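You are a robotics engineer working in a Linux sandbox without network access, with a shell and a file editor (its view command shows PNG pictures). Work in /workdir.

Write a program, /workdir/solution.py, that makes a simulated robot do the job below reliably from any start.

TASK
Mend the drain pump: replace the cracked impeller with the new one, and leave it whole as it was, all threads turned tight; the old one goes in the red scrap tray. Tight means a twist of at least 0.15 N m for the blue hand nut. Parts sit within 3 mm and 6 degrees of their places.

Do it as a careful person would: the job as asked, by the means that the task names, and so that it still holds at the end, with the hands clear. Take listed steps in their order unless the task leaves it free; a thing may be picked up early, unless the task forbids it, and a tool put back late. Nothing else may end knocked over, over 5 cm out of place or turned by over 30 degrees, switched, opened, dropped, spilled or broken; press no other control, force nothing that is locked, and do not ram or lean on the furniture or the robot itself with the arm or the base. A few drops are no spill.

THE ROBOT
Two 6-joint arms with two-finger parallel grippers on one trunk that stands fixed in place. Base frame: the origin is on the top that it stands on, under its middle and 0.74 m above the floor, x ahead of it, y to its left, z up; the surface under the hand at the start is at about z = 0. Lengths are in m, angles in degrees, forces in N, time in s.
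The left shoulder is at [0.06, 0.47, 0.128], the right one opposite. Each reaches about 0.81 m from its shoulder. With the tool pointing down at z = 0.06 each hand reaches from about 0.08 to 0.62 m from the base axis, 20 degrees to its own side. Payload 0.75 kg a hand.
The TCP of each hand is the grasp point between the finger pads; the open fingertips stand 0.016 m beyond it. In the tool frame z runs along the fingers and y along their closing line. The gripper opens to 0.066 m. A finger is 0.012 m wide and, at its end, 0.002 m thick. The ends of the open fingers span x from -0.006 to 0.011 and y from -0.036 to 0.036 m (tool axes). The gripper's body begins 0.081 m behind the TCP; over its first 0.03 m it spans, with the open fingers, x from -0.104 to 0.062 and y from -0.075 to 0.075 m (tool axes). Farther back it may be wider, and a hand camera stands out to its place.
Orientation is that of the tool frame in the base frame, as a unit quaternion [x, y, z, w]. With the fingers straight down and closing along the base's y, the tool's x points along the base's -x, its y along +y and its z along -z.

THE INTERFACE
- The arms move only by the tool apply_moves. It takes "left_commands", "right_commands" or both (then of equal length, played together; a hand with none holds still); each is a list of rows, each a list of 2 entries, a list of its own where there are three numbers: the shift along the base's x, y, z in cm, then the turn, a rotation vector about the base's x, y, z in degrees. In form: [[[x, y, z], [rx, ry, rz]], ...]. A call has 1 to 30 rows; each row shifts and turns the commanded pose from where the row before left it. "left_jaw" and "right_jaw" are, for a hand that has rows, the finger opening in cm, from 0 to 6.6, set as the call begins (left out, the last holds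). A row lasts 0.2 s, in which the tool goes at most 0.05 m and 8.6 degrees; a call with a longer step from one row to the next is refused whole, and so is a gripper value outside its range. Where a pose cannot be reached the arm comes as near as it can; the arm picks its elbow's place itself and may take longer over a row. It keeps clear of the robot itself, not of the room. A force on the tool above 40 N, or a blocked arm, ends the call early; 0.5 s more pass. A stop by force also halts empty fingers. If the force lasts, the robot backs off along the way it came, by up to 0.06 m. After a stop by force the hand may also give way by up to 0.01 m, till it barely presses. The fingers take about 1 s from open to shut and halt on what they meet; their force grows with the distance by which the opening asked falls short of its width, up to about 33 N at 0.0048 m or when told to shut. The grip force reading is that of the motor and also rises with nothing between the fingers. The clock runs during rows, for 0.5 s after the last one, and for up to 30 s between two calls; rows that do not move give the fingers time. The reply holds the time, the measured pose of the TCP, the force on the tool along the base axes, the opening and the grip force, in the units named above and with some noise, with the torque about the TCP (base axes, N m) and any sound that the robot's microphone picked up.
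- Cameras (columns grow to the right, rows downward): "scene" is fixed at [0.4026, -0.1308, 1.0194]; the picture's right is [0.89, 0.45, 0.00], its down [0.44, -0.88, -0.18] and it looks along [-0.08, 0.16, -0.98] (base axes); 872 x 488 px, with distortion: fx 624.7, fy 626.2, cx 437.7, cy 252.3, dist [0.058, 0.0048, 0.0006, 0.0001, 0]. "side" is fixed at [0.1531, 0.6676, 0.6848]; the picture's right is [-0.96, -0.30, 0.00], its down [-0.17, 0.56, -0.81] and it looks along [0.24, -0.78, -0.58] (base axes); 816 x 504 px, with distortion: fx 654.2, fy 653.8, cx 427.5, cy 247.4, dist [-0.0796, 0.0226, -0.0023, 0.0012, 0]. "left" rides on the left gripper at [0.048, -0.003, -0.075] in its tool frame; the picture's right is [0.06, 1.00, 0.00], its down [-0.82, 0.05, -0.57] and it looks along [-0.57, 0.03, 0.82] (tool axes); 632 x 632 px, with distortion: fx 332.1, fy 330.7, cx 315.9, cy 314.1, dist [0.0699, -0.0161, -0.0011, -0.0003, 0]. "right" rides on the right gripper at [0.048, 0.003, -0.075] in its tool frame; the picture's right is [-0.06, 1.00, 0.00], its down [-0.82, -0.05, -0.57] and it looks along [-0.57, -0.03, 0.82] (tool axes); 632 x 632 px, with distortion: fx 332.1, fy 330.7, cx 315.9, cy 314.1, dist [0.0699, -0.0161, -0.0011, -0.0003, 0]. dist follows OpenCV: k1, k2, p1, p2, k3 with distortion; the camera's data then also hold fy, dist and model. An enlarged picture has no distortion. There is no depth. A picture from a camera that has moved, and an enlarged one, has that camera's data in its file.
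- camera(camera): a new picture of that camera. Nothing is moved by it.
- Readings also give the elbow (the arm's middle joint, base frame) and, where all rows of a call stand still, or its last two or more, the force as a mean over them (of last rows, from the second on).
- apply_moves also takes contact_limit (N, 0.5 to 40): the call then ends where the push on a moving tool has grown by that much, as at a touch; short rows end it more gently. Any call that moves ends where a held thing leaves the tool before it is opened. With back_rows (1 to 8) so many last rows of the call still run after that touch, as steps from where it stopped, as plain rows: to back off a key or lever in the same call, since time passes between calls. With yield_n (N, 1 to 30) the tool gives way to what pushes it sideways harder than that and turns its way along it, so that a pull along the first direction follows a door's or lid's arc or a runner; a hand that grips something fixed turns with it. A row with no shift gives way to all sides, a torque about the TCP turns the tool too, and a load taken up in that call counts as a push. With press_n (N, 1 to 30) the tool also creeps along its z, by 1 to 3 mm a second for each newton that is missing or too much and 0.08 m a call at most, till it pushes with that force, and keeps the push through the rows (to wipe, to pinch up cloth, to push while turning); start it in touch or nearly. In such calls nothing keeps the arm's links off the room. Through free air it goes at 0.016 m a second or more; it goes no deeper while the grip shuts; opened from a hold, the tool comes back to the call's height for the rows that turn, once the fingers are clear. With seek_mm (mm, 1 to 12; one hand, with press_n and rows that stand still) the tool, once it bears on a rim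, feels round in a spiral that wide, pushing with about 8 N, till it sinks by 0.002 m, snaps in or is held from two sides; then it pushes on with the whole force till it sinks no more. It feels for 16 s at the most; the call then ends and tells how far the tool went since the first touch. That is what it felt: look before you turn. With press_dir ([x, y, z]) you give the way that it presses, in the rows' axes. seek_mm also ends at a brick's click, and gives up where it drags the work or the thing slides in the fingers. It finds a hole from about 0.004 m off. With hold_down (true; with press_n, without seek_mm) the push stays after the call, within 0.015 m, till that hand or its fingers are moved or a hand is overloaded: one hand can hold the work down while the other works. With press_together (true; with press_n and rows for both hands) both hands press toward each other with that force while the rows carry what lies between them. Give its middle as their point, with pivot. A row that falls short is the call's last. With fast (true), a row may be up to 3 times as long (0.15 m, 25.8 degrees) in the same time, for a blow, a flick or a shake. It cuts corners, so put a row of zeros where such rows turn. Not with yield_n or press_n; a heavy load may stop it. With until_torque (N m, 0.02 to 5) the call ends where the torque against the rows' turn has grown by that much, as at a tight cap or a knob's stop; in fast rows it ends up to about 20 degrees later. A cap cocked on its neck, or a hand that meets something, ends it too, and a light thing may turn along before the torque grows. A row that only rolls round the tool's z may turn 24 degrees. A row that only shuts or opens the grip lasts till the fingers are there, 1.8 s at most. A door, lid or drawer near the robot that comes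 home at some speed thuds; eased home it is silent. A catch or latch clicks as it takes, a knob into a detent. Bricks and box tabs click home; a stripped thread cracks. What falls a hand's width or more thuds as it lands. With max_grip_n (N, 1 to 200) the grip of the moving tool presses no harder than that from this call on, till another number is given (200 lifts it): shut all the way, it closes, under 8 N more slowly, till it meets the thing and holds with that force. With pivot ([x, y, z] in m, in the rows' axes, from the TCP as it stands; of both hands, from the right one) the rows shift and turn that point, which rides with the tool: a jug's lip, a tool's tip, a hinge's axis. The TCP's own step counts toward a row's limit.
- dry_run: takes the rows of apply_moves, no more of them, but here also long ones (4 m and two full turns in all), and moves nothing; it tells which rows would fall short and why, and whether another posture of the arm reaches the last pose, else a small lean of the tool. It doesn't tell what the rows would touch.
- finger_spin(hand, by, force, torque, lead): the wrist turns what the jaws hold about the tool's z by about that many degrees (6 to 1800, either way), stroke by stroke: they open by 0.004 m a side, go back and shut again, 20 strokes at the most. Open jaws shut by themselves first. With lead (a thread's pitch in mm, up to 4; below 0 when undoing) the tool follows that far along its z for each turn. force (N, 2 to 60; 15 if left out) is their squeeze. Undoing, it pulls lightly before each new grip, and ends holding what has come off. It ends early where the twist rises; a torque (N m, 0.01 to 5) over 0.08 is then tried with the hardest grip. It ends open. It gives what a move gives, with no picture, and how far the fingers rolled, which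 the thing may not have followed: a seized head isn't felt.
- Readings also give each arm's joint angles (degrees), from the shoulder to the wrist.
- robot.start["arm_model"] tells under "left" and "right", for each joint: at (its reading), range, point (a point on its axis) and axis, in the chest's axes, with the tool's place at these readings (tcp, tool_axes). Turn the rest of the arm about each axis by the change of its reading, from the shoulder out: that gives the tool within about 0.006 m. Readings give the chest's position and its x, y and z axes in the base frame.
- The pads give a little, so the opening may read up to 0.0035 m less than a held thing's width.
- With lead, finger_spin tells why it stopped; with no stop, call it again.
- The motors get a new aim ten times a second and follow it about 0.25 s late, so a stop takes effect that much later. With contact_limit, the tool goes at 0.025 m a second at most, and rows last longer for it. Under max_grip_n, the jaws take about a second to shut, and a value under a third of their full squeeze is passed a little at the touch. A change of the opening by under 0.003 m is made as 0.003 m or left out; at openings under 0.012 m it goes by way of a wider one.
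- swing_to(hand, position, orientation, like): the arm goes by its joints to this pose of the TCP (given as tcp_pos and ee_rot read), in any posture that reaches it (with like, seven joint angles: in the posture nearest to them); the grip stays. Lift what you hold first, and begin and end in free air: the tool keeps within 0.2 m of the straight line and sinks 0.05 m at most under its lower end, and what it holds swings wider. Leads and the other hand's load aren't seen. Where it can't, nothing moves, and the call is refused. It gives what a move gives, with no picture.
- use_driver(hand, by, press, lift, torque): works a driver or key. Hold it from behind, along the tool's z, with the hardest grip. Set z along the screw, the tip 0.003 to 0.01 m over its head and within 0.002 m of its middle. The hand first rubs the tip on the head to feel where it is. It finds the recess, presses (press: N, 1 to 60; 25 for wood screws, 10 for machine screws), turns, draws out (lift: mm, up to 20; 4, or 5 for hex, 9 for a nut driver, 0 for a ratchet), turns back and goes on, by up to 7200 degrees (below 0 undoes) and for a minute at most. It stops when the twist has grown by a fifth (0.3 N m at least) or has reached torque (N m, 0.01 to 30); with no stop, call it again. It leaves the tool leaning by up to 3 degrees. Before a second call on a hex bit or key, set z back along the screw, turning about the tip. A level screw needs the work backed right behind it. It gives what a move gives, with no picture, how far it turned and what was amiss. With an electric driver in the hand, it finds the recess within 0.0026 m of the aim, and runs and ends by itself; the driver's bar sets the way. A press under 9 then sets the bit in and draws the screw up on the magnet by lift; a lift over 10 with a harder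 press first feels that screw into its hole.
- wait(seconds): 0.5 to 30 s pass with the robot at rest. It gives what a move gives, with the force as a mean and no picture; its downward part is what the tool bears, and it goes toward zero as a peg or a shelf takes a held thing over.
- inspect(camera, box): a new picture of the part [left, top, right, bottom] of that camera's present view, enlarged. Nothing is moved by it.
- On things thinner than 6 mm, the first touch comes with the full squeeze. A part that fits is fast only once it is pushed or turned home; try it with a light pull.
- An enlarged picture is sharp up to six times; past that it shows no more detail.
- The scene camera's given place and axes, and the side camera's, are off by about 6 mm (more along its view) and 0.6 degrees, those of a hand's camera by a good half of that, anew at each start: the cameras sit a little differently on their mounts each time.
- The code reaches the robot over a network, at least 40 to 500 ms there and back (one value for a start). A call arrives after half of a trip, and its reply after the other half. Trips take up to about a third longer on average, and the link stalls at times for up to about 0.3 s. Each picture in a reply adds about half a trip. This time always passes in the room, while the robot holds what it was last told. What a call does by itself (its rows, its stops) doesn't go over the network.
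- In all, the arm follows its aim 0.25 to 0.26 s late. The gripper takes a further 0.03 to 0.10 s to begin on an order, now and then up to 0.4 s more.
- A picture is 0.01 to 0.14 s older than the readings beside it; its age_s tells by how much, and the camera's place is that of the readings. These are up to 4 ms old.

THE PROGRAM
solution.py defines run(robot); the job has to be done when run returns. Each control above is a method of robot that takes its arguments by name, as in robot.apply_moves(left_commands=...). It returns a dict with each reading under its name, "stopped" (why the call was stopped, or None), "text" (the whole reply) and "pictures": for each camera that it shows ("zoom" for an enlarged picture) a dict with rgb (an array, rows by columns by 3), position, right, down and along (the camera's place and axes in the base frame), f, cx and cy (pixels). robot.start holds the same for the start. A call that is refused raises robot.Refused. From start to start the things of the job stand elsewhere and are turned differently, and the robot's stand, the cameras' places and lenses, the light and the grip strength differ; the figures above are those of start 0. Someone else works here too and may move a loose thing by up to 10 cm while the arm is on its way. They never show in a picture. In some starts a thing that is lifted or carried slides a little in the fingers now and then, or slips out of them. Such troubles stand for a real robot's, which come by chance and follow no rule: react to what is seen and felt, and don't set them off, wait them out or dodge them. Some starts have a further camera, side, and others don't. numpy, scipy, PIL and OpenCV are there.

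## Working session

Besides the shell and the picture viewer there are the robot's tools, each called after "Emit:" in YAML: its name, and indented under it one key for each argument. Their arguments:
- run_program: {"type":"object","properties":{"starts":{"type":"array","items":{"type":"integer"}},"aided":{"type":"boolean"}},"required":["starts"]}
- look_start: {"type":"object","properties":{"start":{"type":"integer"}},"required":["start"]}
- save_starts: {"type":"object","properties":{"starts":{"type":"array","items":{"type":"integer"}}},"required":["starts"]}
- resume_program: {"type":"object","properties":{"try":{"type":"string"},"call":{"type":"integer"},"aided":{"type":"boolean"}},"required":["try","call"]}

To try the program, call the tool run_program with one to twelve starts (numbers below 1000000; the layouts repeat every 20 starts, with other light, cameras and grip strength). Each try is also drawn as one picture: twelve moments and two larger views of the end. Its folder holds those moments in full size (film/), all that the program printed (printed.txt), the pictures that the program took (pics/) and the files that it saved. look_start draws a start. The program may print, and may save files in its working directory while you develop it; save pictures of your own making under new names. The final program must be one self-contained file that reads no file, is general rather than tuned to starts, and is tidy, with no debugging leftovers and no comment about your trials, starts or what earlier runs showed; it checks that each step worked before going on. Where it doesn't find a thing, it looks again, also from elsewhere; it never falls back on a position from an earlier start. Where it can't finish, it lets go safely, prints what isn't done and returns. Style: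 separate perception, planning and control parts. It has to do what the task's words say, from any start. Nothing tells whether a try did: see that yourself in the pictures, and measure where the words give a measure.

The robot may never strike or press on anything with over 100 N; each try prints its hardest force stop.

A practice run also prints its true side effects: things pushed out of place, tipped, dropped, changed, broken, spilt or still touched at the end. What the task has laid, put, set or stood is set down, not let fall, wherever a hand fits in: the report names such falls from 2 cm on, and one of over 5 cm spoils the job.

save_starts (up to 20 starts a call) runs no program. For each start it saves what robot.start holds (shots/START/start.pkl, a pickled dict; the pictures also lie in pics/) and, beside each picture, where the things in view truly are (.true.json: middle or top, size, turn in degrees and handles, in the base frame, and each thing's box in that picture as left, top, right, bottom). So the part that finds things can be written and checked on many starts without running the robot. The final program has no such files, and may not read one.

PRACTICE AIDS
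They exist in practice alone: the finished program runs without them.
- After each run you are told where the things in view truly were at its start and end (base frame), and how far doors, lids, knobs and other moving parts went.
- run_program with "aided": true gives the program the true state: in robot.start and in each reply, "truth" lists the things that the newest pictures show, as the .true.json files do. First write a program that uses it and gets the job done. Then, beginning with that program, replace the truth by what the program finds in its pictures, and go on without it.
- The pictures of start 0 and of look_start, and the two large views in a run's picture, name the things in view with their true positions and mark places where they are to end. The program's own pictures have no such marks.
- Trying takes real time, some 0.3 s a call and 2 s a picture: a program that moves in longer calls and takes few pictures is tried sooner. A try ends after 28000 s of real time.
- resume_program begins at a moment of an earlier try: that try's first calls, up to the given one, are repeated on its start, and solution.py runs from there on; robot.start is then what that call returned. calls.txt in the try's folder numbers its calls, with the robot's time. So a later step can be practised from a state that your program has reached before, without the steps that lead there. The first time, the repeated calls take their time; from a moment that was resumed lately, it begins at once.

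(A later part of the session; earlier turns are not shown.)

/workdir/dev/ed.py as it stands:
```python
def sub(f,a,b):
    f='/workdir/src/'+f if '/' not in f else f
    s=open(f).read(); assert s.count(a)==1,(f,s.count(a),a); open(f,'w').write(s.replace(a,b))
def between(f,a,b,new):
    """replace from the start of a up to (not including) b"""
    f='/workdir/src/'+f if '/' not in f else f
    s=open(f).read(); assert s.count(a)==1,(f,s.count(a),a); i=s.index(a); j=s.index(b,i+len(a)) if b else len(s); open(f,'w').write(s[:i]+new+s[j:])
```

```bash
cd /workdir; cat src/60_job.py
```

```text
# ======================================================================================
# Control: looking at the bench
# ======================================================================================

class Surveyor:
    """Keeps what is known of the bench, and of the hands' true poses, up to date."""

    def __init__(self, link, bench, hands):
        self.link, self.bench, self.hands = link, bench, hands
        self.scene_error = np.eye(4)

    def stand_clear(self, but=None):
        for hand in self.hands:
            if hand is not but:
                hand.rest(self.bench)

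    def look_at_scene(self):
        self.stand_clear()
        view = self.link.look("scene")
        view.camera = self.scene_error @ view.camera
        return view

    def overviews(self):
        """Wide views of the bench: from the fixed cameras, then from the hands' cameras at several places."""
        yield self.look_at_scene()
        if "side" in self.link.start["pictures"]:
            yield self.link.look("side")
        for hand, side in zip(self.hands, SIDES):
            for x, y, angle in ((170, 170, 0), (300, 230, -90), (300, 150, 170)):
                tool = shift(x, side * y, 300) @ turn(z=side * angle) @ DOWN
                if self.bench.clearance(transform(tool, OPEN_GRIPPER)) > 25:
                    self.stand_clear(but=hand)
                    hand.travel(self.bench, tool)
                    yield hand.look(WIDE_VIEW)

    def find(self, name, finder):
        for view in self.overviews():
            found = finder(view)
            if found is not None:
                return found
        raise Setback(f"the {name} is nowhere to be seen")

    def look_from_near(self, hand, place, height):
        tool = lookout(self.bench, hand.arm, place, height)
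        if tool is None:
            raise Setback(f"the {hand.side} hand can't get near enough to look")
        self.stand_clear(but=hand)
        hand.travel(self.bench, tool)
        return hand.look(WIDE_VIEW)

    def nearest_hand(self, place):
        return min(self.hands, key=lambda hand: hand.arm.stretch(place @ DOWN))

    def calibrate(self, hand):
        """Finds out how the camera sits on the hand, against whichever part of the table shows the fingers best."""
        for aside in (0, 100, 200):
            hand.travel(self.bench, shift(y=-aside * np.sign(hand.arm.shoulder[1])) @ hand.resting_pose)
            eye = calibrate_eye(hand.look(WIDE_VIEW), hand.opening)
            if eye is not None:
                hand.eye, hand.resting = eye, aside == 0
                return
        raise Setback(f"the {hand.side} fingers don't show clearly")

    def survey(self):
        """Finds the pump and all else. From then on, the true frame is that of the hand nearest to the pump."""
        bench, self.scene_error = self.bench, np.eye(4)
        for hand in self.hands:
            self.calibrate(hand)
        bench.leaflet = find_leaflet(self.look_at_scene())
        from_afar = self.find("pump", find_pump)
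        bench.place_pump(from_afar)
        hand = self.nearest_hand(from_afar)
        view = self.look_from_near(hand, from_afar, 195)
        match = right_way_round(view, match_pump(view, CLOSED_PUMP, from_afar))
        if match.quality < FAIR:
            raise Setback("the pump doesn't show clearly")
        upright = turn(z=heading(match.pose) + wrap(heading(from_afar) - heading(match.pose), 180))
        tool = upright @ inverse(match.pose) @ view.tool
        bench.place_pump(shift(*(view.tool - tool)[:2, 3]) @ upright)
        hand.correct(view, shift(*bench.pump[:2, 3]) @ tool)
        self.scene_error = shift(*(bench.pump - from_afar)[:2, 3])
        self.take_stock()
        self.search_for(bench.new_impeller)

    def take_stock(self):
        """Looks where the tray stands and where the table is bare, since loose things may have been moved."""
        bench, view = self.bench, self.look_at_scene()
        bench.bare, bench.leaflet = from_above(view, is_table), find_leaflet(view) or bench.leaflet
        bench.tray = find_tray(view)
        if bench.tray is None:
            bench.tray = self.find("scrap tray", find_tray)

    def align(self, hand):
        """Corrects the hand's pose by a look at the pump from a safe height."""
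        self.correct_by_pump(hand, self.look_from_near(hand, self.bench.pump, 195))

    def correct_by_pump(self, hand, view, screens=(), but=None):
        match = match_pump(view.behind(*screens), self.bench.pump_bodies(but), self.bench.pump)
        if match.quality < FAIR:
            raise Setback("the pump doesn't show clearly")
        hand.correct(view, self.bench.pump @ inverse(match.pose) @ view.tool)
        return view

    def take_bearings(self, hand):
        """Corrects the hand's pose, and that of what it holds, by a look at the pump from close by."""
        view = hand.look()
        if hand.load and not self.check_load(hand, view):
            raise Setback(f"the {hand.load.name} doesn't show clearly in the fingers")
        self.correct_by_pump(hand, view, [(hand.load.shape, view.tool @ hand.held)] if hand.load else [])

    def check_load(self, hand, view):
        """Sees how the held part lies in the fingers, and tells whether it showed."""
        part = hand.load
        if not hand.grips(part):
            raise Setback(f"the {part.name} isn't in the hand")
        match = match_held(view.behind(*self.bench.bodies()), part, hand.held)
        if match.quality > 0.45:
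            hand.held = part.nearest(match.pose, hand.held)
        return match.quality > 0.45

    def spot(self, hand, part, reach):
        """Finds a loose part near where it is expected in the hand's view."""
        match = match_part(hand.look().behind(*self.bench.bodies(but=part)), part, reach)
        if not part.take_pose(match):
            part.lose()
            raise Setback(f"the {part.name} isn't where it was")

    def check_seated(self, hand, part, rise=0.0):
        """Makes sure that a part sits in the pump, no higher than by `rise` over its seat."""
        view = self.correct_by_pump(hand, hand.look(), [(part.shape, part.pose)], but=part)
        match = match_fitted(view.behind(*self.bench.bodies(but=part)), part)
        if match.quality < 0.45:
            part.lose()
            raise Setback(f"the {part.name} isn't in the pump")
        part.pose = part.nearest(match.pose, part.pose)
        part.seated = part.pose[2, 3] - part.seat[2, 3] < rise + 2.4 and tilt(part.pose) < 4
        if not part.seated:
            raise Setback(f"the {part.name} doesn't sit on its place")

    def search_for(self, part):
        """Looks for patches of a part's colour and at each of them from near, and looks into the pump."""
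        for count, overview in enumerate(self.overviews()):
            places = stray_places(overview, self.bench, part)[:3]
            if any(self.finds_at(part, place) for place in places) or (count == 0 and self.finds_on_pump(part)):
                return
        raise Setback(f"the {part.name} is nowhere to be seen")

    def finds_at(self, part, place):
        hand = self.nearest_hand(place)
        if hand.arm.stretch(place @ DOWN) > hand.arm.reach + 150 or lookout(self.bench, hand.arm, place, 110) is None:
            return False
        if not hand.aligned:
            self.align(hand)
        view = self.look_from_near(hand, place, 110).behind(*self.bench.bodies(but=part))
        places = [near for near in stray_places(view, self.bench, part) if apart(near, place) < 60]
        return part.take_pose(match_stray(view, part, places[:2] or [place]))

    def finds_on_pump(self, part):
        pump, hand = self.bench.pump, self.nearest_hand(self.bench.pump)
        view = self.correct_by_pump(hand, self.look_from_near(hand, pump, part.mouth + part.grip_height + 40))
        view = view.behind(*self.bench.bodies(but=part))
        places = [shift(z=100) @ place for place in patches(view, part.colour, part.radius, 100 + part.middle[2])]
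        matches = [match_fallen_back(view, part, pump),
                   match_stray(view, part, [place for place in places if apart(place, pump) < 90][:3])]
        if not part.take_pose(max(matches, key=lambda match: match.support)):
            return False
        part.fitted = apart(part.pose, pump @ part.seat) < 2.5 and tilt(part.pose) < 5
        return True


# ======================================================================================
# Control: the job
# ======================================================================================

LEANS = (0, 8, -8, 16, -16, 24, -24, 32, -32, 40, -40)
STROKE_RISE = 0.9  # how far a nut travels in one full stroke of the wrist
TIGHT = 0.30       # N m as read: the 0.15 N m asked for, the wrist's friction and a margin


class Job:
    def __init__(self, robot):
        link, self.bench = Link(robot), Bench()
        self.hands = [Hand(link, "left"), Hand(link, "right")]
        self.eyes = Surveyor(link, self.bench, self.hands)

    # ---- picking up

    def plan(self, part, goals):
        if part.pose is None:
            self.eyes.search_for(part)
        plan = plan_transfer(self.bench, self.hands, part, goals, (0,) if part.thread and part.fitted else LEANS)
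        if plan is None:
            raise Setback(f"no hand can take the {part.name} to its place")
        self.eyes.stand_clear(but=plan.hand)
        if not plan.hand.aligned:
            self.eyes.align(plan.hand)
        return plan

    def sight(self, hand, part, reach):
        if part.fitted:
            self.eyes.take_bearings(hand)
        else:
            self.eyes.spot(hand, part, reach)

    def reach_for(self, part, goals):
        """Brings the open fingers round a part, in a way that lets them take it to one of the goals."""
        for _ in range(3):
            plan = self.plan(part, goals)
            hand, expected = plan.hand, part.pose
            hand.travel(self.bench, shift(z=max(25, headroom(part, expected))) @ expected @ plan.hold)
            hand.set_jaws(part.opening)
            self.sight(hand, part, reach=60)
            move, rotation = step_between(expected, part.pose)
            if np.linalg.norm(move[:2]) < 12 and np.linalg.norm(rotation) < 10:
                break
        hand.settle(shift(z=20) @ part.pose @ plan.hold, aside=1.5)
        hand.move(part.pose @ plan.hold)
        self.sight(hand, part, reach=24)
        hand.settle(part.pose @ plan.hold, aside=0.8)
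        return plan

    def fetch(self, part, goals):
        """Picks a part up, and returns the hand that holds it and its goal."""
        plan = self.reach_for(part, goals)
        hand = plan.hand
        if part.thread and part.fitted:
            self.unscrew(hand, part)
        else:
            hand.grip(part)
        held = centred(part.nearest(inverse(hand.pose) @ part.pose, inverse(plan.hold)))
        lifted, step = shift(z=headroom(part, part.pose)) @ part.pose, 7 if part.pose[2, 3] > 60 else 50
        part.lose()
        if hand.creep(placed(hand.pose, (lifted @ inverse(held))[:3, 3]), step, force=30, lag=15):
            raise Setback(f"the {part.name} doesn't come away")
        hand.load, hand.held = part, held
        self.eyes.check_load(hand, hand.look())
        return hand, plan.goal

    # ---- putting down

    def set_down(self, hand, goal):
        """Lowers the held part until the table bears it, and lets go."""
        part = hand.load
        hand.travel(self.bench, shift(z=45) @ goal @ inverse(hand.held))
        self.eyes.check_load(hand, hand.look())
        tool = goal @ inverse(hand.held)
        if hand.creep(shift(z=10) @ tool, step=9, force=10, lag=14):
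            raise Setback(f"something is in the way of the {part.name}")
        if not hand.creep(shift(z=-25) @ tool, step=3, force=8):
            raise Setback(f"the {part.name} doesn't meet the table")
        hand.let_go()
        part.pose = levelled(part.pose)
        hand.lift(45)
        self.eyes.spot(hand, part, reach=24)

    def hover(self, hand, above):
        """Brings the held part exactly to a pose over the pump."""
        for _ in range(4):
            self.eyes.take_bearings(hand)
            move, rotation = step_between(hand.pose @ hand.held, above)
            if np.linalg.norm(move[:2]) < 0.6 and abs(move[2]) < 2 and np.linalg.norm(rotation[:2]) < 1.5:
                return
            hand.settle(above @ inverse(hand.held), aside=0.4)

    def feel_in(self, hand, goal):
        """Lowers the held part, sliding it toward its place where it bears on a rim. Tells whether it went in."""
        tool = goal @ inverse(hand.held)
        for _ in range(4):
            hand.creep(shift(z=-10) @ tool, step=3.5, force=14, lag=7)
            self.eyes.take_bearings(hand)
            miss = step_between(hand.pose @ hand.held, goal)[0]
            if -miss[2] < (5 if hand.load.thread else 2.4):
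                return True
            hand.relax()
            tool = shift(*(hand.pose - tool)[:2, 3] + miss[:2] + unit(miss[:2])) @ tool
            hand.move(shift(z=hand.pose[2, 3] - tool[2, 3] - 1) @ tool, learning=0)
        return False

    def insert(self, hand, goal):
        """Slides the held part onto its place in the pump."""
        part = hand.load
        above = shift(z=part.mouth + 3 - goal[2, 3]) @ goal
        hand.travel(self.bench, shift(z=12) @ above @ inverse(hand.held))
        for _ in range(5):
            self.hover(hand, above)
            if self.feel_in(hand, goal):
                return
            hand.relax()
            hand.move(above @ inverse(hand.held))
        raise Setback(f"the {part.name} doesn't go onto its place")

    # ---- the nuts

    def wind_back(self, hand, nut, twist):
        """Opens the fingers, turns the hand to the start of a stroke and takes hold of the nut again."""
        hand.set_jaws(nut.opening)
        hand.roll(twist - hand.twist)
        hand.settle(nut.pose @ hold_on(nut, heading(hand.pose @ DOWN) - heading(nut.pose), 0), aside=1.0, tries=4)
        hand.grip(nut)

    def follow_thread(self, nut, rise):
        seat = self.bench.pump @ nut.seat
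        nut.pose = shift(z=np.clip(nut.pose[2, 3] + rise - seat[2, 3], 0, nut.thread)) @ seat

    def unscrew(self, hand, nut):
        """Turns a nut stroke by stroke, until it follows a light pull."""
        for _ in range(14):
            self.wind_back(hand, nut, -ROLL_LIMIT)
            hand.roll(ROLL_LIMIT - hand.twist, rise=STROKE_RISE)
            self.follow_thread(nut, STROKE_RISE)
            before = hand.pose[2, 3]
            hand.lift(5, learning=0)
            if hand.pose[2, 3] - before > 2.5:
                self.follow_thread(nut, nut.thread)
                nut.pose = shift(z=hand.pose[2, 3] - before) @ nut.pose
                return
            hand.relax()
        raise Setback("a nut doesn't come off")

    def screw_on(self, hand, nut):
        """Turns a nut stroke by stroke, and in small steps at the end, until the wrist reads a tight twist."""
        for _ in range(14):
            self.follow_thread(nut, -STROKE_RISE)
            self.wind_back(hand, nut, ROLL_LIMIT)
            hand.lift(-2, learning=0)
            hand.roll(-ROLL_LIMIT - hand.twist, rise=-STROKE_RISE, rate=8, until_torque=0.12)
            for _ in range(24):
                if hand.twist < 5 - ROLL_LIMIT:
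                    break
                hand.roll(-3)
                if hand.reading("wrist_torque")[2] >= TIGHT:
                    hand.relax()
                    return
            hand.relax()
        nut.seated = False
        raise Setback("a nut doesn't come tight")

    # ---- the steps; each may be called again after a setback

    def take_off(self, part):
        self.eyes.take_stock()
        if part.pose is None:
            self.eyes.search_for(part)
        if part.pose[2, 3] > 60:
            self.set_down(*self.fetch(part, lambda arm: free_spots(self.bench, [arm], part, heading(part.pose))))

    def scrap(self, part):
        self.eyes.take_stock()
        spots = [self.bench.tray @ shift(z=TRAY_FLOOR) @ turn(z=angle) for angle in range(0, 360, 30)]
        self.set_down(*self.fetch(part, lambda arm: spots))

    def put_on(self, part):
        if part.seated:
            return
        seat = self.bench.pump @ shift(z=part.thread) @ part.seat
        goals = [seat @ turn(z=angle) for angle in range(0, 360, part.period or 15)]
        hand, goal = self.fetch(part, lambda arm: goals)
        self.insert(hand, goal)
        hand.let_go()
        part.fitted = True
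        hand.lift(20)
        self.eyes.check_seated(hand, part, rise=part.thread)

    def fasten(self, nut):
        self.put_on(nut)
        self.follow_thread(nut, 0)
        hand = self.reach_for(nut, lambda arm: [nut.pose]).hand
        twist = hand.twist
        self.screw_on(hand, nut)
        hand.set_jaws(nut.opening)
        hand.roll(twist - hand.twist)
        hand.lift(20)
        self.eyes.check_seated(hand, nut)

    def steps(self):
        bench = self.bench
        return [("find the pump and the parts", self.eyes.survey, ()),
                *[(f"take the {part.name} off", self.take_off, (part,))
                  for part in (*bench.nuts, bench.cover, bench.sieve)],
                ("put the cracked impeller in the tray", self.scrap, (bench.old_impeller,)),
                *[(f"fit the {part.name}", self.put_on, (part,))
                  for part in (bench.new_impeller, bench.sieve, bench.cover)],
                *[("screw the hand nut on", self.fasten, (nut,)) for nut in bench.nuts],
                ("take the hands away", self.eyes.stand_clear, ())]

    # ---- setbacks

    def free_hands(self):
        """Sets down what a hand still holds, and lifts the open fingers away."""
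        for hand in self.hands:
            if hand.load and hand.grips(hand.load):
                spots = free_spots(self.bench, [hand.arm], hand.load, heading(hand.pose @ hand.held))
                self.set_down(hand, spots[0])
            elif not hand.resting:
                hand.load = None
                hand.relax()
                hand.set_jaws(max(hand.opening, 43))
                hand.lift(30)
            hand.aligned = False

    def attempt(self, step, *arguments):
        """Carries a step out, anew after each setback. Tells whether it worked."""
        for setbacks in range(8):
            try:
                if setbacks:
                    self.free_hands()
                step(*arguments)
                return True
            except Setback as setback:
                print(f"Setback: {setback}.")
        return False


def run(robot):
    job = Job(robot)
    steps = job.steps()
    for done, (_, step, arguments) in enumerate(steps):
        if not job.attempt(step, *arguments):
            job.attempt(job.free_hands)
            job.attempt(job.eyes.stand_clear)
            print("Not done: " + "; ".join(name for name, _, _ in steps[done:]) + ".")
            return
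    print("The pump is mended.")
```

```bash
cd /workdir; cat src/40_planning.py; cat src/10_geometry.py
```

```text
# ======================================================================================
# Planning: postures, grasps and paths
# ======================================================================================

MOVING_JOINTS = [0, 1, 3, 4, 5, 6]  # the third of the seven readings belongs to no joint
ROLL_LIMIT = 162.0                  # how far the last joint is used, either way


class Arm:
    """The kinematics of one arm."""

    def __init__(self, model, chest):
        self.start = np.array(model["at"])[MOVING_JOINTS]
        self.ranges = np.array(model["range"])[MOVING_JOINTS] + (6, -6)
        self.points = 1000 * (np.array(model["point"])[MOVING_JOINTS] + chest)
        self.axes = unit(np.array(model["axis"])[MOVING_JOINTS])
        self.tool = from_axes(model["tool_axes"], 1000 * np.add(model["tcp"], chest))
        self.shoulder, elbow, wrist = self.points[[1, 2, 4]]
        self.reach = np.linalg.norm(elbow - self.shoulder) + np.linalg.norm(wrist - elbow) - 18
        self.wrist = transform(inverse(self.tool), wrist)
        self.roll_sign = np.sign(self.axes[5] @ self.tool[:3, 2])

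    def links(self, joints):
        links = np.tile(np.eye(4), (6, 1, 1))
        links[:, :3, :3] = Rotation.from_rotvec(self.axes * (joints - self.start)[:, None], degrees=True).as_matrix()
        links[:, :3, 3] = self.points - np.einsum("nij,nj->ni", links[:, :3, :3], self.points)
        return np.array(list(accumulate(links, np.matmul)))

    def pose(self, joints):
        return self.links(joints)[-1] @ self.tool

    def solve(self, pose, joints):
        """The joint angles for a pose, starting from the given ones."""
        for _ in range(40):
            links = self.links(joints)
            reached = links[-1] @ self.tool
            miss = np.hstack(step_between(reached, pose))
            if np.abs(miss).max() < 1e-3:
                break
            axes = np.einsum("nij,nj->ni", links[:, :3, :3], self.axes)
            points = np.einsum("nij,nj->ni", links[:, :3, :3], self.points) + links[:, :3, 3]
            slopes = np.c_[np.radians(np.cross(axes, reached[:3, 3] - points)), axes]
            step = np.linalg.solve(slopes @ slopes.T + 1e-3 * np.eye(6), slopes @ miss)
            joints = joints + step * min(1, 20 / np.abs(step).max())
        return joints

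    def stretch(self, pose):
        return np.linalg.norm(transform(pose, self.wrist) - self.shoulder)

    def posture(self, pose):
        """The joint angles for a pose, or None if the arm can't take it up with ease."""
        if self.stretch(pose) > self.reach or np.linalg.norm(pose[:2, 3] - self.shoulder[:2]) < 200:
            return None
        joints = wrap(self.solve(pose, self.start))
        in_range = ((self.ranges[:, 0] < joints) & (joints < self.ranges[:, 1])).all()
        reached = np.abs(self.pose(joints) - pose).max() < 0.1
        return joints if in_range and reached and joints[4] > 12 else None

    def drawn_in(self, pose, slack=0.0):
        """The pose, drawn toward the shoulder as far as the arm's length asks."""
        outward = transform(pose, self.wrist) - self.shoulder
        excess = np.linalg.norm(outward[:2]) - np.sqrt(max((self.reach - slack) ** 2 - outward[2] ** 2, 0))
        return shift(*-unit(outward[:2]) * max(0, excess)) @ pose

    def raised(self, joints, height):
        """The posture with the tool lifted to a height."""
        pose = self.pose(joints)
        return self.solve(self.drawn_in(shift(z=max(0, height - pose[2, 3])) @ pose), joints)

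    def sweep(self, postures, stride=30.0):
        """Evenly spaced postures along straight moves of the joints."""
        path = []
        for start, end in zip(postures, postures[1:]):
            length = np.linalg.norm(self.pose(end)[:3, 3] - self.pose(start)[:3, 3])
            count = int(max(1, np.ceil(length / stride), np.ceil(np.abs(end - start).max() / 7)))
            path += [start + (end - start) * (k + 1) / count for k in range(count)]
        return path


@dataclass
class Plan:
    """How a part gets from where it is to its goal."""
    hand: object
    hold: np.ndarray  # the tool's pose in the part's frame
    goal: np.ndarray


def hold_on(part, angle, lean):
    """The tool's pose in a part's frame, leaning about the line along which the fingers close."""
    return turn(z=angle) @ shift(z=part.grip_height - 8) @ turn(y=lean) @ shift(z=8) @ DOWN


def holds_on(part, leans):
    """The ways to take a part as it lies, with the fingers closing along a level line."""
    if tilt(part.pose) < 10:
        return [hold_on(part, angle - heading(part.pose), lean) for lean, angle in product(leans, range(0, 360, 15))]
    upward = np.degrees(np.arctan2(part.pose[2, 1], part.pose[2, 0]))
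    return [hold_on(part, upward + 90 - 90 * side, lean * side) for side in SIDES for lean in range(0, 91, 5)]


def headroom(part, pose):
    """How far a part is lifted straight up from a pose: clear of the pump, or of the things on the table."""
    return max(part.mouth + 8 - pose[2, 3], 10.0) if pose[2, 3] > 60 else 45.0


def awkwardness(arm, tool):
    strain = np.interp(arm.reach - arm.stretch(tool), (0, 30, 70), (18, 4, 0))
    return strain + np.interp(tilt(tool @ DOWN), (0, 32, 90), (0, 8, 40)) + 0.04 * abs(heading(tool @ DOWN))


def lookout(bench, arm, place, height):
    """A pose from which the hand's camera sees a place, or None."""
    outward = np.degrees(np.arctan2(*(place[:2, 3] - arm.shoulder[:2])[::-1]))
    for rise, angle in product((0, 40, 80), (0, outward, outward + 45, outward - 45)):
        tool = arm.drawn_in(shift(*place[:2, 3], height + rise) @ turn(z=angle) @ shift(x=-20) @ DOWN, slack=10)
        sees = apart(tool, place) < 90 or angle == outward
        if sees and arm.posture(tool) is not None and bench.clearance(transform(tool, OPEN_GRIPPER)) > 25:
            return tool
    return None


def workable(bench, arm, part, pose, hold):
    """Whether the arm can lift a part from a pose, or lower it there, with the gripper clear of everything."""
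    tools = [shift(z=height) @ pose @ hold for height in (headroom(part, pose), 0)]
    if any(arm.posture(tool) is None for tool in tools):
        return False
    points = gripper_points(part.opening)
    return bench.clearance(np.vstack([transform(tool, points) for tool in tools]), but=part) > 6


def plan_transfer(bench, hands, part, goals, leans):
    """The easiest way to take a part to one of the goals; `goals` gives those for an arm, the best first."""
    options = []
    for hand in hands:
        arm, ends = hand.arm, goals(hand.arm)
        for hold in holds_on(part, leans):
            if arm.stretch(part.pose @ hold) < arm.reach:
                cost = awkwardness(arm, part.pose @ hold)
                options += [(cost + awkwardness(arm, goal @ hold) + 0.01 * rank, Plan(hand, hold, goal))
                            for rank, goal in enumerate(ends) if arm.stretch(goal @ hold) < arm.reach]
    verdicts = {}

    def works(hand, pose, hold):
        key = hand.side, (pose @ hold).round(2).tobytes()
        if key not in verdicts:
            verdicts[key] = workable(bench, hand.arm, part, pose, hold)
        return verdicts[key]

    for _, plan in sorted(options, key=lambda option: option[0]):
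        if works(plan.hand, part.pose, plan.hold) and works(plan.hand, plan.goal, plan.hold):
            return plan
    return None


def free_spots(bench, arms, part, angle, count=8):
    """Places on the bare table to stand a part, handy for the arms but away from other things, the best first."""
    upright = turn(z=angle)
    footprint = transform(upright, part.shape.corners[::2])
    usable = (mean_within(bench.bare, np.abs(footprint[:, :2]).max() + 15) > 0.98) & (GRID[..., 0] > 80)
    for arm in arms:
        distances = np.linalg.norm(GRID[..., :2] - arm.shoulder[:2], axis=2)
        usable &= (distances > 250) & (distances < 400 + 70 * len(arms))
    spots, bodies = [], [(shape, inverse(pose)) for shape, pose in bench.bodies(but=part)]
    for place in GRID[::10, ::10][usable[::10, ::10]]:
        gap = min(shape.distance(transform(into_shape, footprint + place)) for shape, into_shape in bodies)
        if gap > 25:
            cost = abs(apart(shift(*place), bench.pump) - 200) + 8 * max(0, 60 - gap)
            spots.append((cost, shift(*place) @ upright))
    return [spot for _, spot in sorted(spots, key=lambda spot: spot[0])[:count]]


def plan_path(bench, arm, start, end, points, load=None):
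    """The lowest path to a posture over the end, on which the points, given in the tool's frame, stay clear."""
    for height in range(100, 380, 20):
        over_start, over_end = arm.raised(start, height), arm.raised(end, height)
        crossing = [over_start, *arm.sweep([over_start, over_end], stride=15)]
        if bench.clearance(np.vstack([transform(arm.pose(joints), points) for joints in crossing]), load) > 20:
            break
    return arm.sweep([start, over_start, over_end])
"""Mend the drain pump.

The two hand nuts, the cover and the sieve are taken off and set down, the cracked impeller goes
into the scrap tray, the new one goes on the shaft, and the pump is closed again.

Lengths are in millimetres and angles in degrees. A pose is a 4 x 4 matrix, in the robot's base
frame unless its name says otherwise.
"""
from copy import copy
from dataclasses import dataclass, replace
from functools import cached_property
from itertools import accumulate, product
from typing import Callable

import cv2
import numpy as np
from scipy.spatial import ConvexHull
from scipy.spatial.transform import Rotation


# ======================================================================================
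# Geometry
# ======================================================================================

DOWN = np.diag([-1.0, 1.0, -1.0, 1.0])  # the tool with its fingers pointing down


def shift(x=0.0, y=0.0, z=0.0):
    pose = np.eye(4)
    pose[:3, 3] = x, y, z
    return pose


def turn(x=0.0, y=0.0, z=0.0):
    pose = np.eye(4)
    pose[:3, :3] = Rotation.from_rotvec([x, y, z], degrees=True).as_matrix()
    return pose


def turn_of(pose):
    """The rotation vector of a pose."""
    return Rotation.from_matrix(pose[:3, :3]).as_rotvec(degrees=True)


def from_axes(axes, position):
    pose = shift(*position)
    left, _, right = np.linalg.svd(np.transpose(axes))
    pose[:3, :3] = left @ right
    return pose


def inverse(pose):
    return np.linalg.inv(pose)


def transform(pose, points):
    return points @ pose[:3, :3].T + pose[:3, 3]


def placed(pose, position):
    """The same orientation at another position."""
    return shift(*(position - pose[:3, 3])) @ pose


def stepped(pose, move, rotation):
    """A pose turned about its own origin and shifted, both along the base's axes."""
    return placed(turn(*rotation) @ pose, pose[:3, 3] + move)


def step_between(start, end):
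    return end[:3, 3] - start[:3, 3], turn_of(end @ inverse(start))


def heading(pose):
    """How far a pose is turned about the vertical, leaving its tilt aside."""
    return np.degrees(np.arctan2(pose[1, 0] - pose[0, 1], pose[0, 0] + pose[1, 1]))


def tilt(pose):
    return np.degrees(np.arccos(np.clip(pose[2, 2], -1, 1)))


def levelled(pose):
    return shift(*pose[:3, 3]) @ turn(z=heading(pose))


def about(point, rotation):
    """A rotation about a point."""
    return shift(*point) @ rotation @ shift(*np.negative(point))


def wrap(angle, period=360):
    return (angle + period / 2) % period - period / 2


def apart(first, second):
    """The horizontal distance between two poses."""
    return np.linalg.norm(first[:2, 3] - second[:2, 3])


def unit(vectors):
    return vectors / (np.linalg.norm(vectors, axis=-1, keepdims=True) + 1e-12)
```

```bash
cd /workdir; cat /tmp/e1.py
```

```text
from ed import *
# ---------------- control
f='50_control'
sub(f,'''SAG = np.array([0.0, -0.4, 0.1, 0.0, -0.7, 0.0])      # about''','''SAG = np.array([0.0, -0.8, -0.3, 0.0, 0.0, 0.0])      # about''')
between(f,'    def apply_moves(self, **arguments):','    def look(self, camera','''    def order(self, control, **arguments):
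        try:
            self.reply = getattr(self.robot, control)(**arguments)
        except self.robot.Refused as refusal:
            raise Setback(f"a move was refused ({refusal})") from refusal
        return self.reply

''')
sub(f,'''        self.aim = placed(DOWN, self.arm.pose(self.joints - (0, PLAY[1], 0, 0, 0, 0))[:3, 3])
        self.bias = SAG
''','''        self.aim, self.bias = self.read_pose, SAG  # the commanded pose, and what each joint's aim needs on top
        self.adrift = True                         # whether the commanded pose is known only roughly
''')
sub(f,'''        self.load = self.held = None  # the part in the fingers, and its pose in the tool's frame
''','''        self.first_view = link.look(side, NEAR_VIEW)
        self.load = self.held = None               # the part in the fingers, and its pose in the tool's frame
''')
sub(f,'''    def attach(self, view, tool):
        view.tool, view.camera, view.screens = tool, tool @ self.eye, [(fingers(self.opening), tool)]
''','''    def attach(self, view, tool, opening=None):
        view.tool, view.camera, view.screens = tool, tool @ self.eye, [(fingers(opening or self.opening), tool)]
        return view

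    def preview(self, tool, opening):
        """A view with the camera's place and bounds as they would be at a pose."""
        return self.attach(copy(self.first_view), tool, opening)
''')
sub(f,'''        self.attach(view, self.true_pose(view.camera @ inverse(self.given_eye)))
        return view
''','''        return self.attach(view, self.true_pose(view.camera @ inverse(self.given_eye)))
''')
between(f,'            reply = self.link.apply_moves(','    def lag(self):','''            reply = self.link.order("apply_moves", **{f"{self.side}_commands": rows[first:first + 30]}, **options)
            self.aim = ends[min(first + 30, len(rows))]
            if reply["stopped"] or "out of reach" in reply["text"]:
                self.aim, self.adrift = self.read_pose, True
                if "until_torque" in options and "torque grew" in (reply["stopped"] or ""):
                    return
                raise Setback(f"the {self.side} hand was held up ({reply['stopped'] or 'out of reach'})")

''')
between(f,'    def settle(self','    def travel(self','''    def settle(self, target, aside=0.6):
        """Moves to a pose, and corrects until the readings agree. Returns the distance that remains."""
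        for _ in range(6):
            move, rotation = step_between(self.pose, target)
            if np.linalg.norm(move[:2]) < aside and abs(move[2]) < 1.5 and np.linalg.norm(rotation) < 0.8:
                break
            self.move(target)
        return np.linalg.norm(step_between(self.pose, target)[0])

''')
between(f,'    def rest(self, bench):','    def lift(self','''    def rest(self, bench):
        """Goes out of the way. There, in free air, a commanded pose that is adrift is set anew."""
        if not self.resting:
            self.travel(bench, self.resting_pose)
            self.resting = True
        if self.adrift:
            aim = self.as_read(self.resting_pose)
            reply = self.link.order("swing_to", hand=self.side, position=(aim[:3, 3] / 1000).tolist(),
                                    orientation=Rotation.from_matrix(aim[:3, :3]).as_quat().tolist(),
                                    like=self.reading("joint angles").tolist())
            self.aim, self.bias, self.adrift = aim, SAG, bool(reply["stopped"])

''')
sub(f,'''        """Stops pushing against what the hand touches."""''','''        """Stops pushing against what the hand touches, and against the joints' friction, through which they creep."""''')
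sub(f,'''        if not self.grips(part):
            raise Setback(f"the fingers''','''        if not self.grips(part):
            part.lose()
            raise Setback(f"the fingers''')

# ---------------- parts
f='34_parts'
sub(f,'''    thread: float = 0.0  # how far''','''    rights: float        # the tilt from which it surely settles upright
    thread: float = 0.0  # how far''')
between(f,'        self.nuts = [Part(','        self.new_impeller','''        self.nuts = [Part("hand nut", NUT, is_blue, 13.5, 23.5, 27, seat, 118.3, 0, (0, 90, 180), 0, thread=7)
                     for seat in NUT_SEATS]
        self.cover = Part("cover", COVER, is_grey, 38, 55, 27, COVER_SEAT, 118.3, 180, (0,), 0)
        self.sieve = Part("sieve", SIEVE, is_green, 35, 26, 33, SIEVE_SEAT, 94, 0, (0, 127, 180), 45)
        self.old_impeller = Part("cracked impeller", IMPELLER, is_brown, 26, 27, 15, IMPELLER_SEAT, 98.3, 60,
                                 (0, 135), 45)
''')
between(f,'    def lying(self, place, angle):','    def take_pose','''    def on_table(self, rotation):
        """The pose in which the part, turned so, touches the table with its middle over the origin."""
        pose = rotation @ shift(*-self.middle)
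        return shift(z=-transform(pose, self.shape.corners)[:, 2].min()) @ pose

    def lying(self, place, angle):
        """The poses in which the part can lie at a place, tilted by an angle."""
        poses = [self.on_table(pose) for pose in self.spun(turn(y=angle), 15 if angle == 0 else 30)]
        return [place @ turn(z=way) @ pose for pose in poses for way in range(0, 360, 20 if angle % 180 else 360)]

''')
sub(f,'''    def clearance(self, points, but=None):''','''    def in_tray(self, part):
        return (np.abs(transform(inverse(self.tray) @ part.pose, part.middle)) < (55, 45, 25)).all()

    def clearance(self, points, but=None):''')
sub(f,'''    guesses = [shift(z=rise) @ part.pose for rise in (0, 3, 6, -3)]
    return search(view, alone(part.shape), guesses, (1, 1, 4, 2, 2, 3), reach=6, keep=4)
''','''    bodies = alone(part.shape)
    match = fit(view, bodies, part.pose, (1, 1, 0.3, 0.5, 0.5, 3), reaches=(8, 5, 3, 2, 2))
    guesses = [shift(z=rise) @ part.pose for rise in (0, 3, 6, -3)]
    elsewhere = search(view, bodies, guesses, (1, 1, 4, 2, 2, 3), reach=6, keep=4)
    return elsewhere if elsewhere.quality > match.quality + 0.1 else match
''')

# ---------------- finding
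f='32_finding'
sub(f,'''def mean_within(''','''def bare_table(views):
    """Where the table is bare; each place is judged by the first of the views that takes it in."""
    bare = np.zeros(GRID.shape[:2], np.float32)
    for view in reversed(views):
        bare = np.where(from_above(view, is_anything) > 0.99, from_above(view, is_table), bare)
    return bare


def mean_within(''')
sub(f,'''def is_table(''','''def is_anything(red, blue, light):
    return light > -np.inf


def is_table(''')

# ---------------- planning
f='40_planning'
between(f,'@dataclass\nclass Plan:','def headroom(','''@dataclass
class Plan:
    """How a part gets from where it is to its goal, or to a stopover from which it is taken anew."""
    hand: object
    hold: np.ndarray  # the tool's pose in the part's frame
    goal: np.ndarray
    is_stopover: bool = False


def hold_on(part, angle, lean):
    """The tool's pose in a part's frame, leaning about the line along which the fingers close."""
    dip = max(8, *-transform(turn(y=lean), np.array([[-8.7, 0, -8]]))[:, 2])  # of the fingertips under the pads
    return turn(z=angle) @ shift(z=part.grip_height - 16 + dip) @ turn(y=lean) @ shift(z=8) @ DOWN


def holds_on(part):
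    """The ways to take a part as it lies, with the fingers closing along a level line."""
    if tilt(part.pose) < 10:
        leans = (0,) if part.thread and part.fitted else range(-40, 41, 8)
        return [hold_on(part, angle - heading(part.pose), lean) for lean, angle in product(leans, range(0, 360, 15))]
    upward = np.degrees(np.arctan2(part.pose[2, 1], part.pose[2, 0]))
    angles = upward + np.arange(0, 360, 30 if tilt(part.pose) > 170 else 180)
    holds = [hold_on(part, angle, lean) for angle, lean in product(angles, range(-175, 181, 5))]
    points = np.vstack([gripper_points(part.opening), fingers(part.opening).corners])
    return [hold for hold in holds
            if tilt(part.pose @ hold @ DOWN) < STEEPEST and part.shape.distance(transform(hold, points)) > 1]


''')
sub(f,'''ROLL_LIMIT = 162.0                  # how far the last joint is used, either way
''','''ROLL_LIMIT = 162.0                  # how far the last joint is used, either way
STEEPEST = 58.0                     # how far the tool may lean
''')
between(f,'def workable(','def free_spots(','''def hardship(bench, hand, part, pose, hold):
    """What speaks against lifting a part from a pose, or lowering it there; infinite where that can't be done."""
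    poses = [shift(z=headroom(part, pose)) @ pose, pose]
    points = np.vstack([transform(pose @ hold, gripper_points(part.opening)) for pose in poses])
    if (any(hand.arm.posture(pose @ hold) is None for pose in poses) or bench.clearance(points, but=part) < 6
            or transform(pose @ hold, fingers(part.opening).corners)[:, 2].min() < 1.5):
        return np.inf
    if pose[2, 3] < 60:
        return 0.0
    views = [hand.preview(pose @ hold, part.grip_width).behind((part.shape, pose)) for pose in poses]
    in_sight = min(len(visible_edges(view, bench.pump_bodies(but=part), bench.pump)) for view in views)
    return 0.1 * max(0, 200 - in_sight) if in_sight > 1.5 * FEW_SAMPLES else np.inf


def transfers(bench, hands, part, goals):
    """The ways to take a part to a goal, the easiest first. `goals` lists those for an arm and a hold."""
    plans, queue, hardships = [], [], {}
    for hand, hold in product(hands, holds_on(part)):
        if hand.arm.stretch(part.pose @ hold) < hand.arm.reach:
            cost = awkwardness(hand.arm, part.pose @ hold)
            for rank, goal in enumerate(goals(hand.arm, hold)):
                if hand.arm.stretch(goal @ hold) < hand.arm.reach and tilt(goal @ hold @ DOWN) < STEEPEST:
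                    queue.append((cost + awkwardness(hand.arm, goal @ hold) + 0.01 * rank, len(plans), 0))
                    plans.append(Plan(hand, hold, goal))
    heapify(queue)
    while queue:
        cost, index, ends_judged = heappop(queue)
        plan = plans[index]
        if ends_judged == 2:
            yield plan
            continue
        pose = (part.pose, plan.goal)[ends_judged]
        key = plan.hand.side, (np.round(pose @ plan.hold, 2) + 0).tobytes()
        if key not in hardships:
            hardships[key] = hardship(bench, plan.hand, part, pose, plan.hold)
        if hardships[key] < np.inf:
            heappush(queue, (cost + hardships[key], index, ends_judged + 1))


def stopovers(part, spots, hold):
    """The poses in which a held part can be left at the spots, with the fingers closing along a level line."""
    spin = turn(z=np.degrees(np.arctan2(hold[0, 1], hold[1, 1])))
    angles = sorted({wrap(side * angle) for side in SIDES for angle in (*part.tilts, part.rights)}, key=abs)
    poses = [part.on_table(turn(y=angle) @ spin) for angle in angles
             if tilt(turn(y=angle) @ spin @ hold @ DOWN) < STEEPEST]
    return [spot @ way @ pose for pose, spot, way in product(poses, spots, WAYS)]


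def plan_transfer(bench, hands, part, goals):
    """The easiest way to a goal; else that to a stopover from which a goal can be reached, or at least to any."""
    for plan in transfers(bench, hands, part, goals):
        return plan
    arms, first_legs = [hand.arm for hand in hands], {}
    spots = [spot for some in (arms, arms[:1], arms[1:]) for spot in free_spots(bench, some, part, 0)[:1]]
    for plan in transfers(bench, hands, part, lambda arm, hold: stopovers(part, spots, hold)):
        key = (np.round(plan.goal[:3, 2:], 1) + 0).tobytes()
        if key not in first_legs:
            first_legs[key] = replace(plan, is_stopover=True)
            if any(transfers(bench, hands, replace(part, pose=plan.goal, fitted=False), goals)):
                return first_legs[key]
    return next(iter(first_legs.values()), None)


def place_to_leave(bench, hand):
    """The easiest pose in which a hand can leave its load on the table, upright if that can be done; or None."""
    part, hold = hand.load, inverse(hand.held)
    poses = stopovers(part, free_spots(bench, [hand.arm], part, 0)[::3], hold)
    poses.sort(key=lambda pose: tilt(pose) + awkwardness(hand.arm, pose @ hold))
    return next((pose for pose in poses if hardship(bench, hand, part, pose, hold) < np.inf), None)


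''')
sub(f,'''STEEPEST = 58.0                     # how far the tool may lean
''','''STEEPEST = 58.0                     # how far the tool may lean
WAYS = [turn(z=angle) for angle in range(0, 360, 30)]
''')
sub('10_geometry','from itertools import','from heapq import heapify, heappop, heappush\nfrom itertools import')
sub('34_parts','''that is still believed
''','''that is still believed
FEW_SAMPLES = 60          # a match for the pump with fewer edge samples isn't believed
''')

# ---------------- job
f='60_job'
sub(f,'''            if hand is not but:
''','''            if hand is not but or hand.adrift:
''')
sub(f,'''        bench.bare, bench.leaflet = from_above(view, is_table), find_leaflet(view) or bench.leaflet
        bench.tray = find_tray(view)
''','''        bench.bare = bare_table([view, *[hand.look(WIDE_VIEW) for hand in self.hands]])
        bench.tray, bench.leaflet = find_tray(view), find_leaflet(view) or bench.leaflet
''')
sub(f,'''        match = match_pump(view.behind(*screens), self.bench.pump_bodies(but), self.bench.pump)
        if match.quality < FAIR:''','''        match = match_pump(view.behind(*screens), self.bench.pump_bodies(but), self.bench.pump)
        if match.quality < FAIR or match.samples < FEW_SAMPLES:''')
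sub(f,'''LEANS = (0, 8, -8, 16, -16, 24, -24, 32, -32, 40, -40)
''','')
sub(f,'''        plan = plan_transfer(self.bench, self.hands, part, goals, (0,) if part.thread and part.fitted else LEANS)
        if plan is None:
''','''        plan = plan_transfer(self.bench, self.hands, part, goals)
        if plan is None:
            part.lose()
''')
between(f,'    def fetch(self, part, goals):','    # ---- putting down','''    def pick_up(self, part, plan):
        hand = plan.hand
        if part.thread and part.fitted:
            self.unscrew(hand, part)
        else:
            hand.grip(part)
        held = centred(part.nearest(inverse(hand.pose) @ part.pose, inverse(plan.hold)))
        lifted, step = shift(z=headroom(part, part.pose)) @ part.pose, 7 if part.pose[2, 3] > 60 else 50
        part.lose()
        if hand.creep(placed(hand.pose, (lifted @ inverse(held))[:3, 3]), step, force=30, lag=15):
            raise Setback(f"the {part.name} doesn't come away")
        hand.load, hand.held = part, held
        self.eyes.check_load(hand, hand.look())

    def fetch(self, part, goals):
        """Picks a part up so that it can be taken to a goal, and returns the hand that holds it and that goal."""
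        for _ in range(4):
            plan = self.reach_for(part, goals)
            self.pick_up(part, plan)
            if not plan.is_stopover:
                return plan.hand, plan.goal
            self.set_down(plan.hand, plan.goal)
        raise Setback(f"the {part.name} can't be laid so that a hand can take it to its place")

''')
sub(f,'''        part.pose = levelled(part.pose)
        hand.lift(45)
        self.eyes.spot(hand, part, reach=24)
''','''        part.pose = levelled(part.pose) if tilt(goal) < 5 else None
        hand.lift(45)
        if part.pose is None:
            self.eyes.search_for(part)
        else:
            self.eyes.spot(hand, part, reach=24)
''')
between(f,'        hand.set_jaws(nut.opening)\n        hand.roll(twist - hand.twist)\n        hand.settle(','    def follow_thread','''        hand.relax(opening=nut.opening)
        if hand.adrift:
            raise Setback(f"the {hand.side} hand has to take a new hold of the nut")
        hand.roll(twist - hand.twist)
        if hand.settle(nut.pose @ hold_on(nut, heading(hand.pose @ DOWN) - heading(nut.pose), 0), aside=1.0) > 3.5:
            raise Setback(f"the {hand.side} hand doesn't come to rest at the nut")
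        hand.grip(nut)

''')
sub(f,'''            if hand.pose[2, 3] - before > 2.5:''','''            if hand.pose[2, 3] - before > 2 and hand.reading("contact_force")[2] > -10:''')
between(f,'    def take_off(self, part):','    def put_on(self','''    def take_off(self, part):
        self.eyes.take_stock()
        if part.pose is None:
            self.eyes.search_for(part)
        if part.pose[2, 3] > 60:
            spots = {hand.arm: free_spots(self.bench, [hand.arm], part, heading(part.pose)) for hand in self.hands}
            self.set_down(*self.fetch(part, lambda arm, hold: spots[arm]))

    def scrap(self, part):
        self.eyes.take_stock()
        if part.pose is None:
            self.eyes.search_for(part)
        if not self.bench.in_tray(part):
            floor = self.bench.tray @ shift(z=TRAY_FLOOR)
            self.set_down(*self.fetch(part, lambda arm, hold: [floor @ way for way in WAYS]))
            self.eyes.take_stock()
        if not self.bench.in_tray(part):
            part.lose()
            raise Setback(f"the {part.name} isn't in the tray")

''')
sub(f,'self.fetch(part, lambda arm: goals)','self.fetch(part, lambda arm, hold: goals)')
between(f,'        hand = self.reach_for(nut, lambda arm: [nut.pose]).hand','    def steps(self):','''        plan = self.reach_for(nut, lambda arm, hold: [nut.pose])
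        hand = plan.hand
        self.screw_on(hand, nut)
        hand.set_jaws(nut.opening)
        hand.lift(25)
        hand.travel(self.bench, shift(z=25) @ nut.pose @ plan.hold)
        self.eyes.check_seated(hand, nut)

''')
between(f,'    def free_hands(self):','    def attempt(self','''    def free_hands(self):
        """Lifts the hands away from the work, and sets down what they still hold."""
        for hand in self.hands:
            hand.aligned = False
            if not hand.resting:
                hand.relax()
                if not (hand.load and hand.grips(hand.load)):
                    hand.load = None
                    hand.set_jaws(max(hand.opening, 43))
                hand.lift(30)
        self.eyes.stand_clear()
        for hand in self.hands:
            place = place_to_leave(self.bench, hand) if hand.load else None
            if place is not None:
                self.set_down(hand, place)

''')
```

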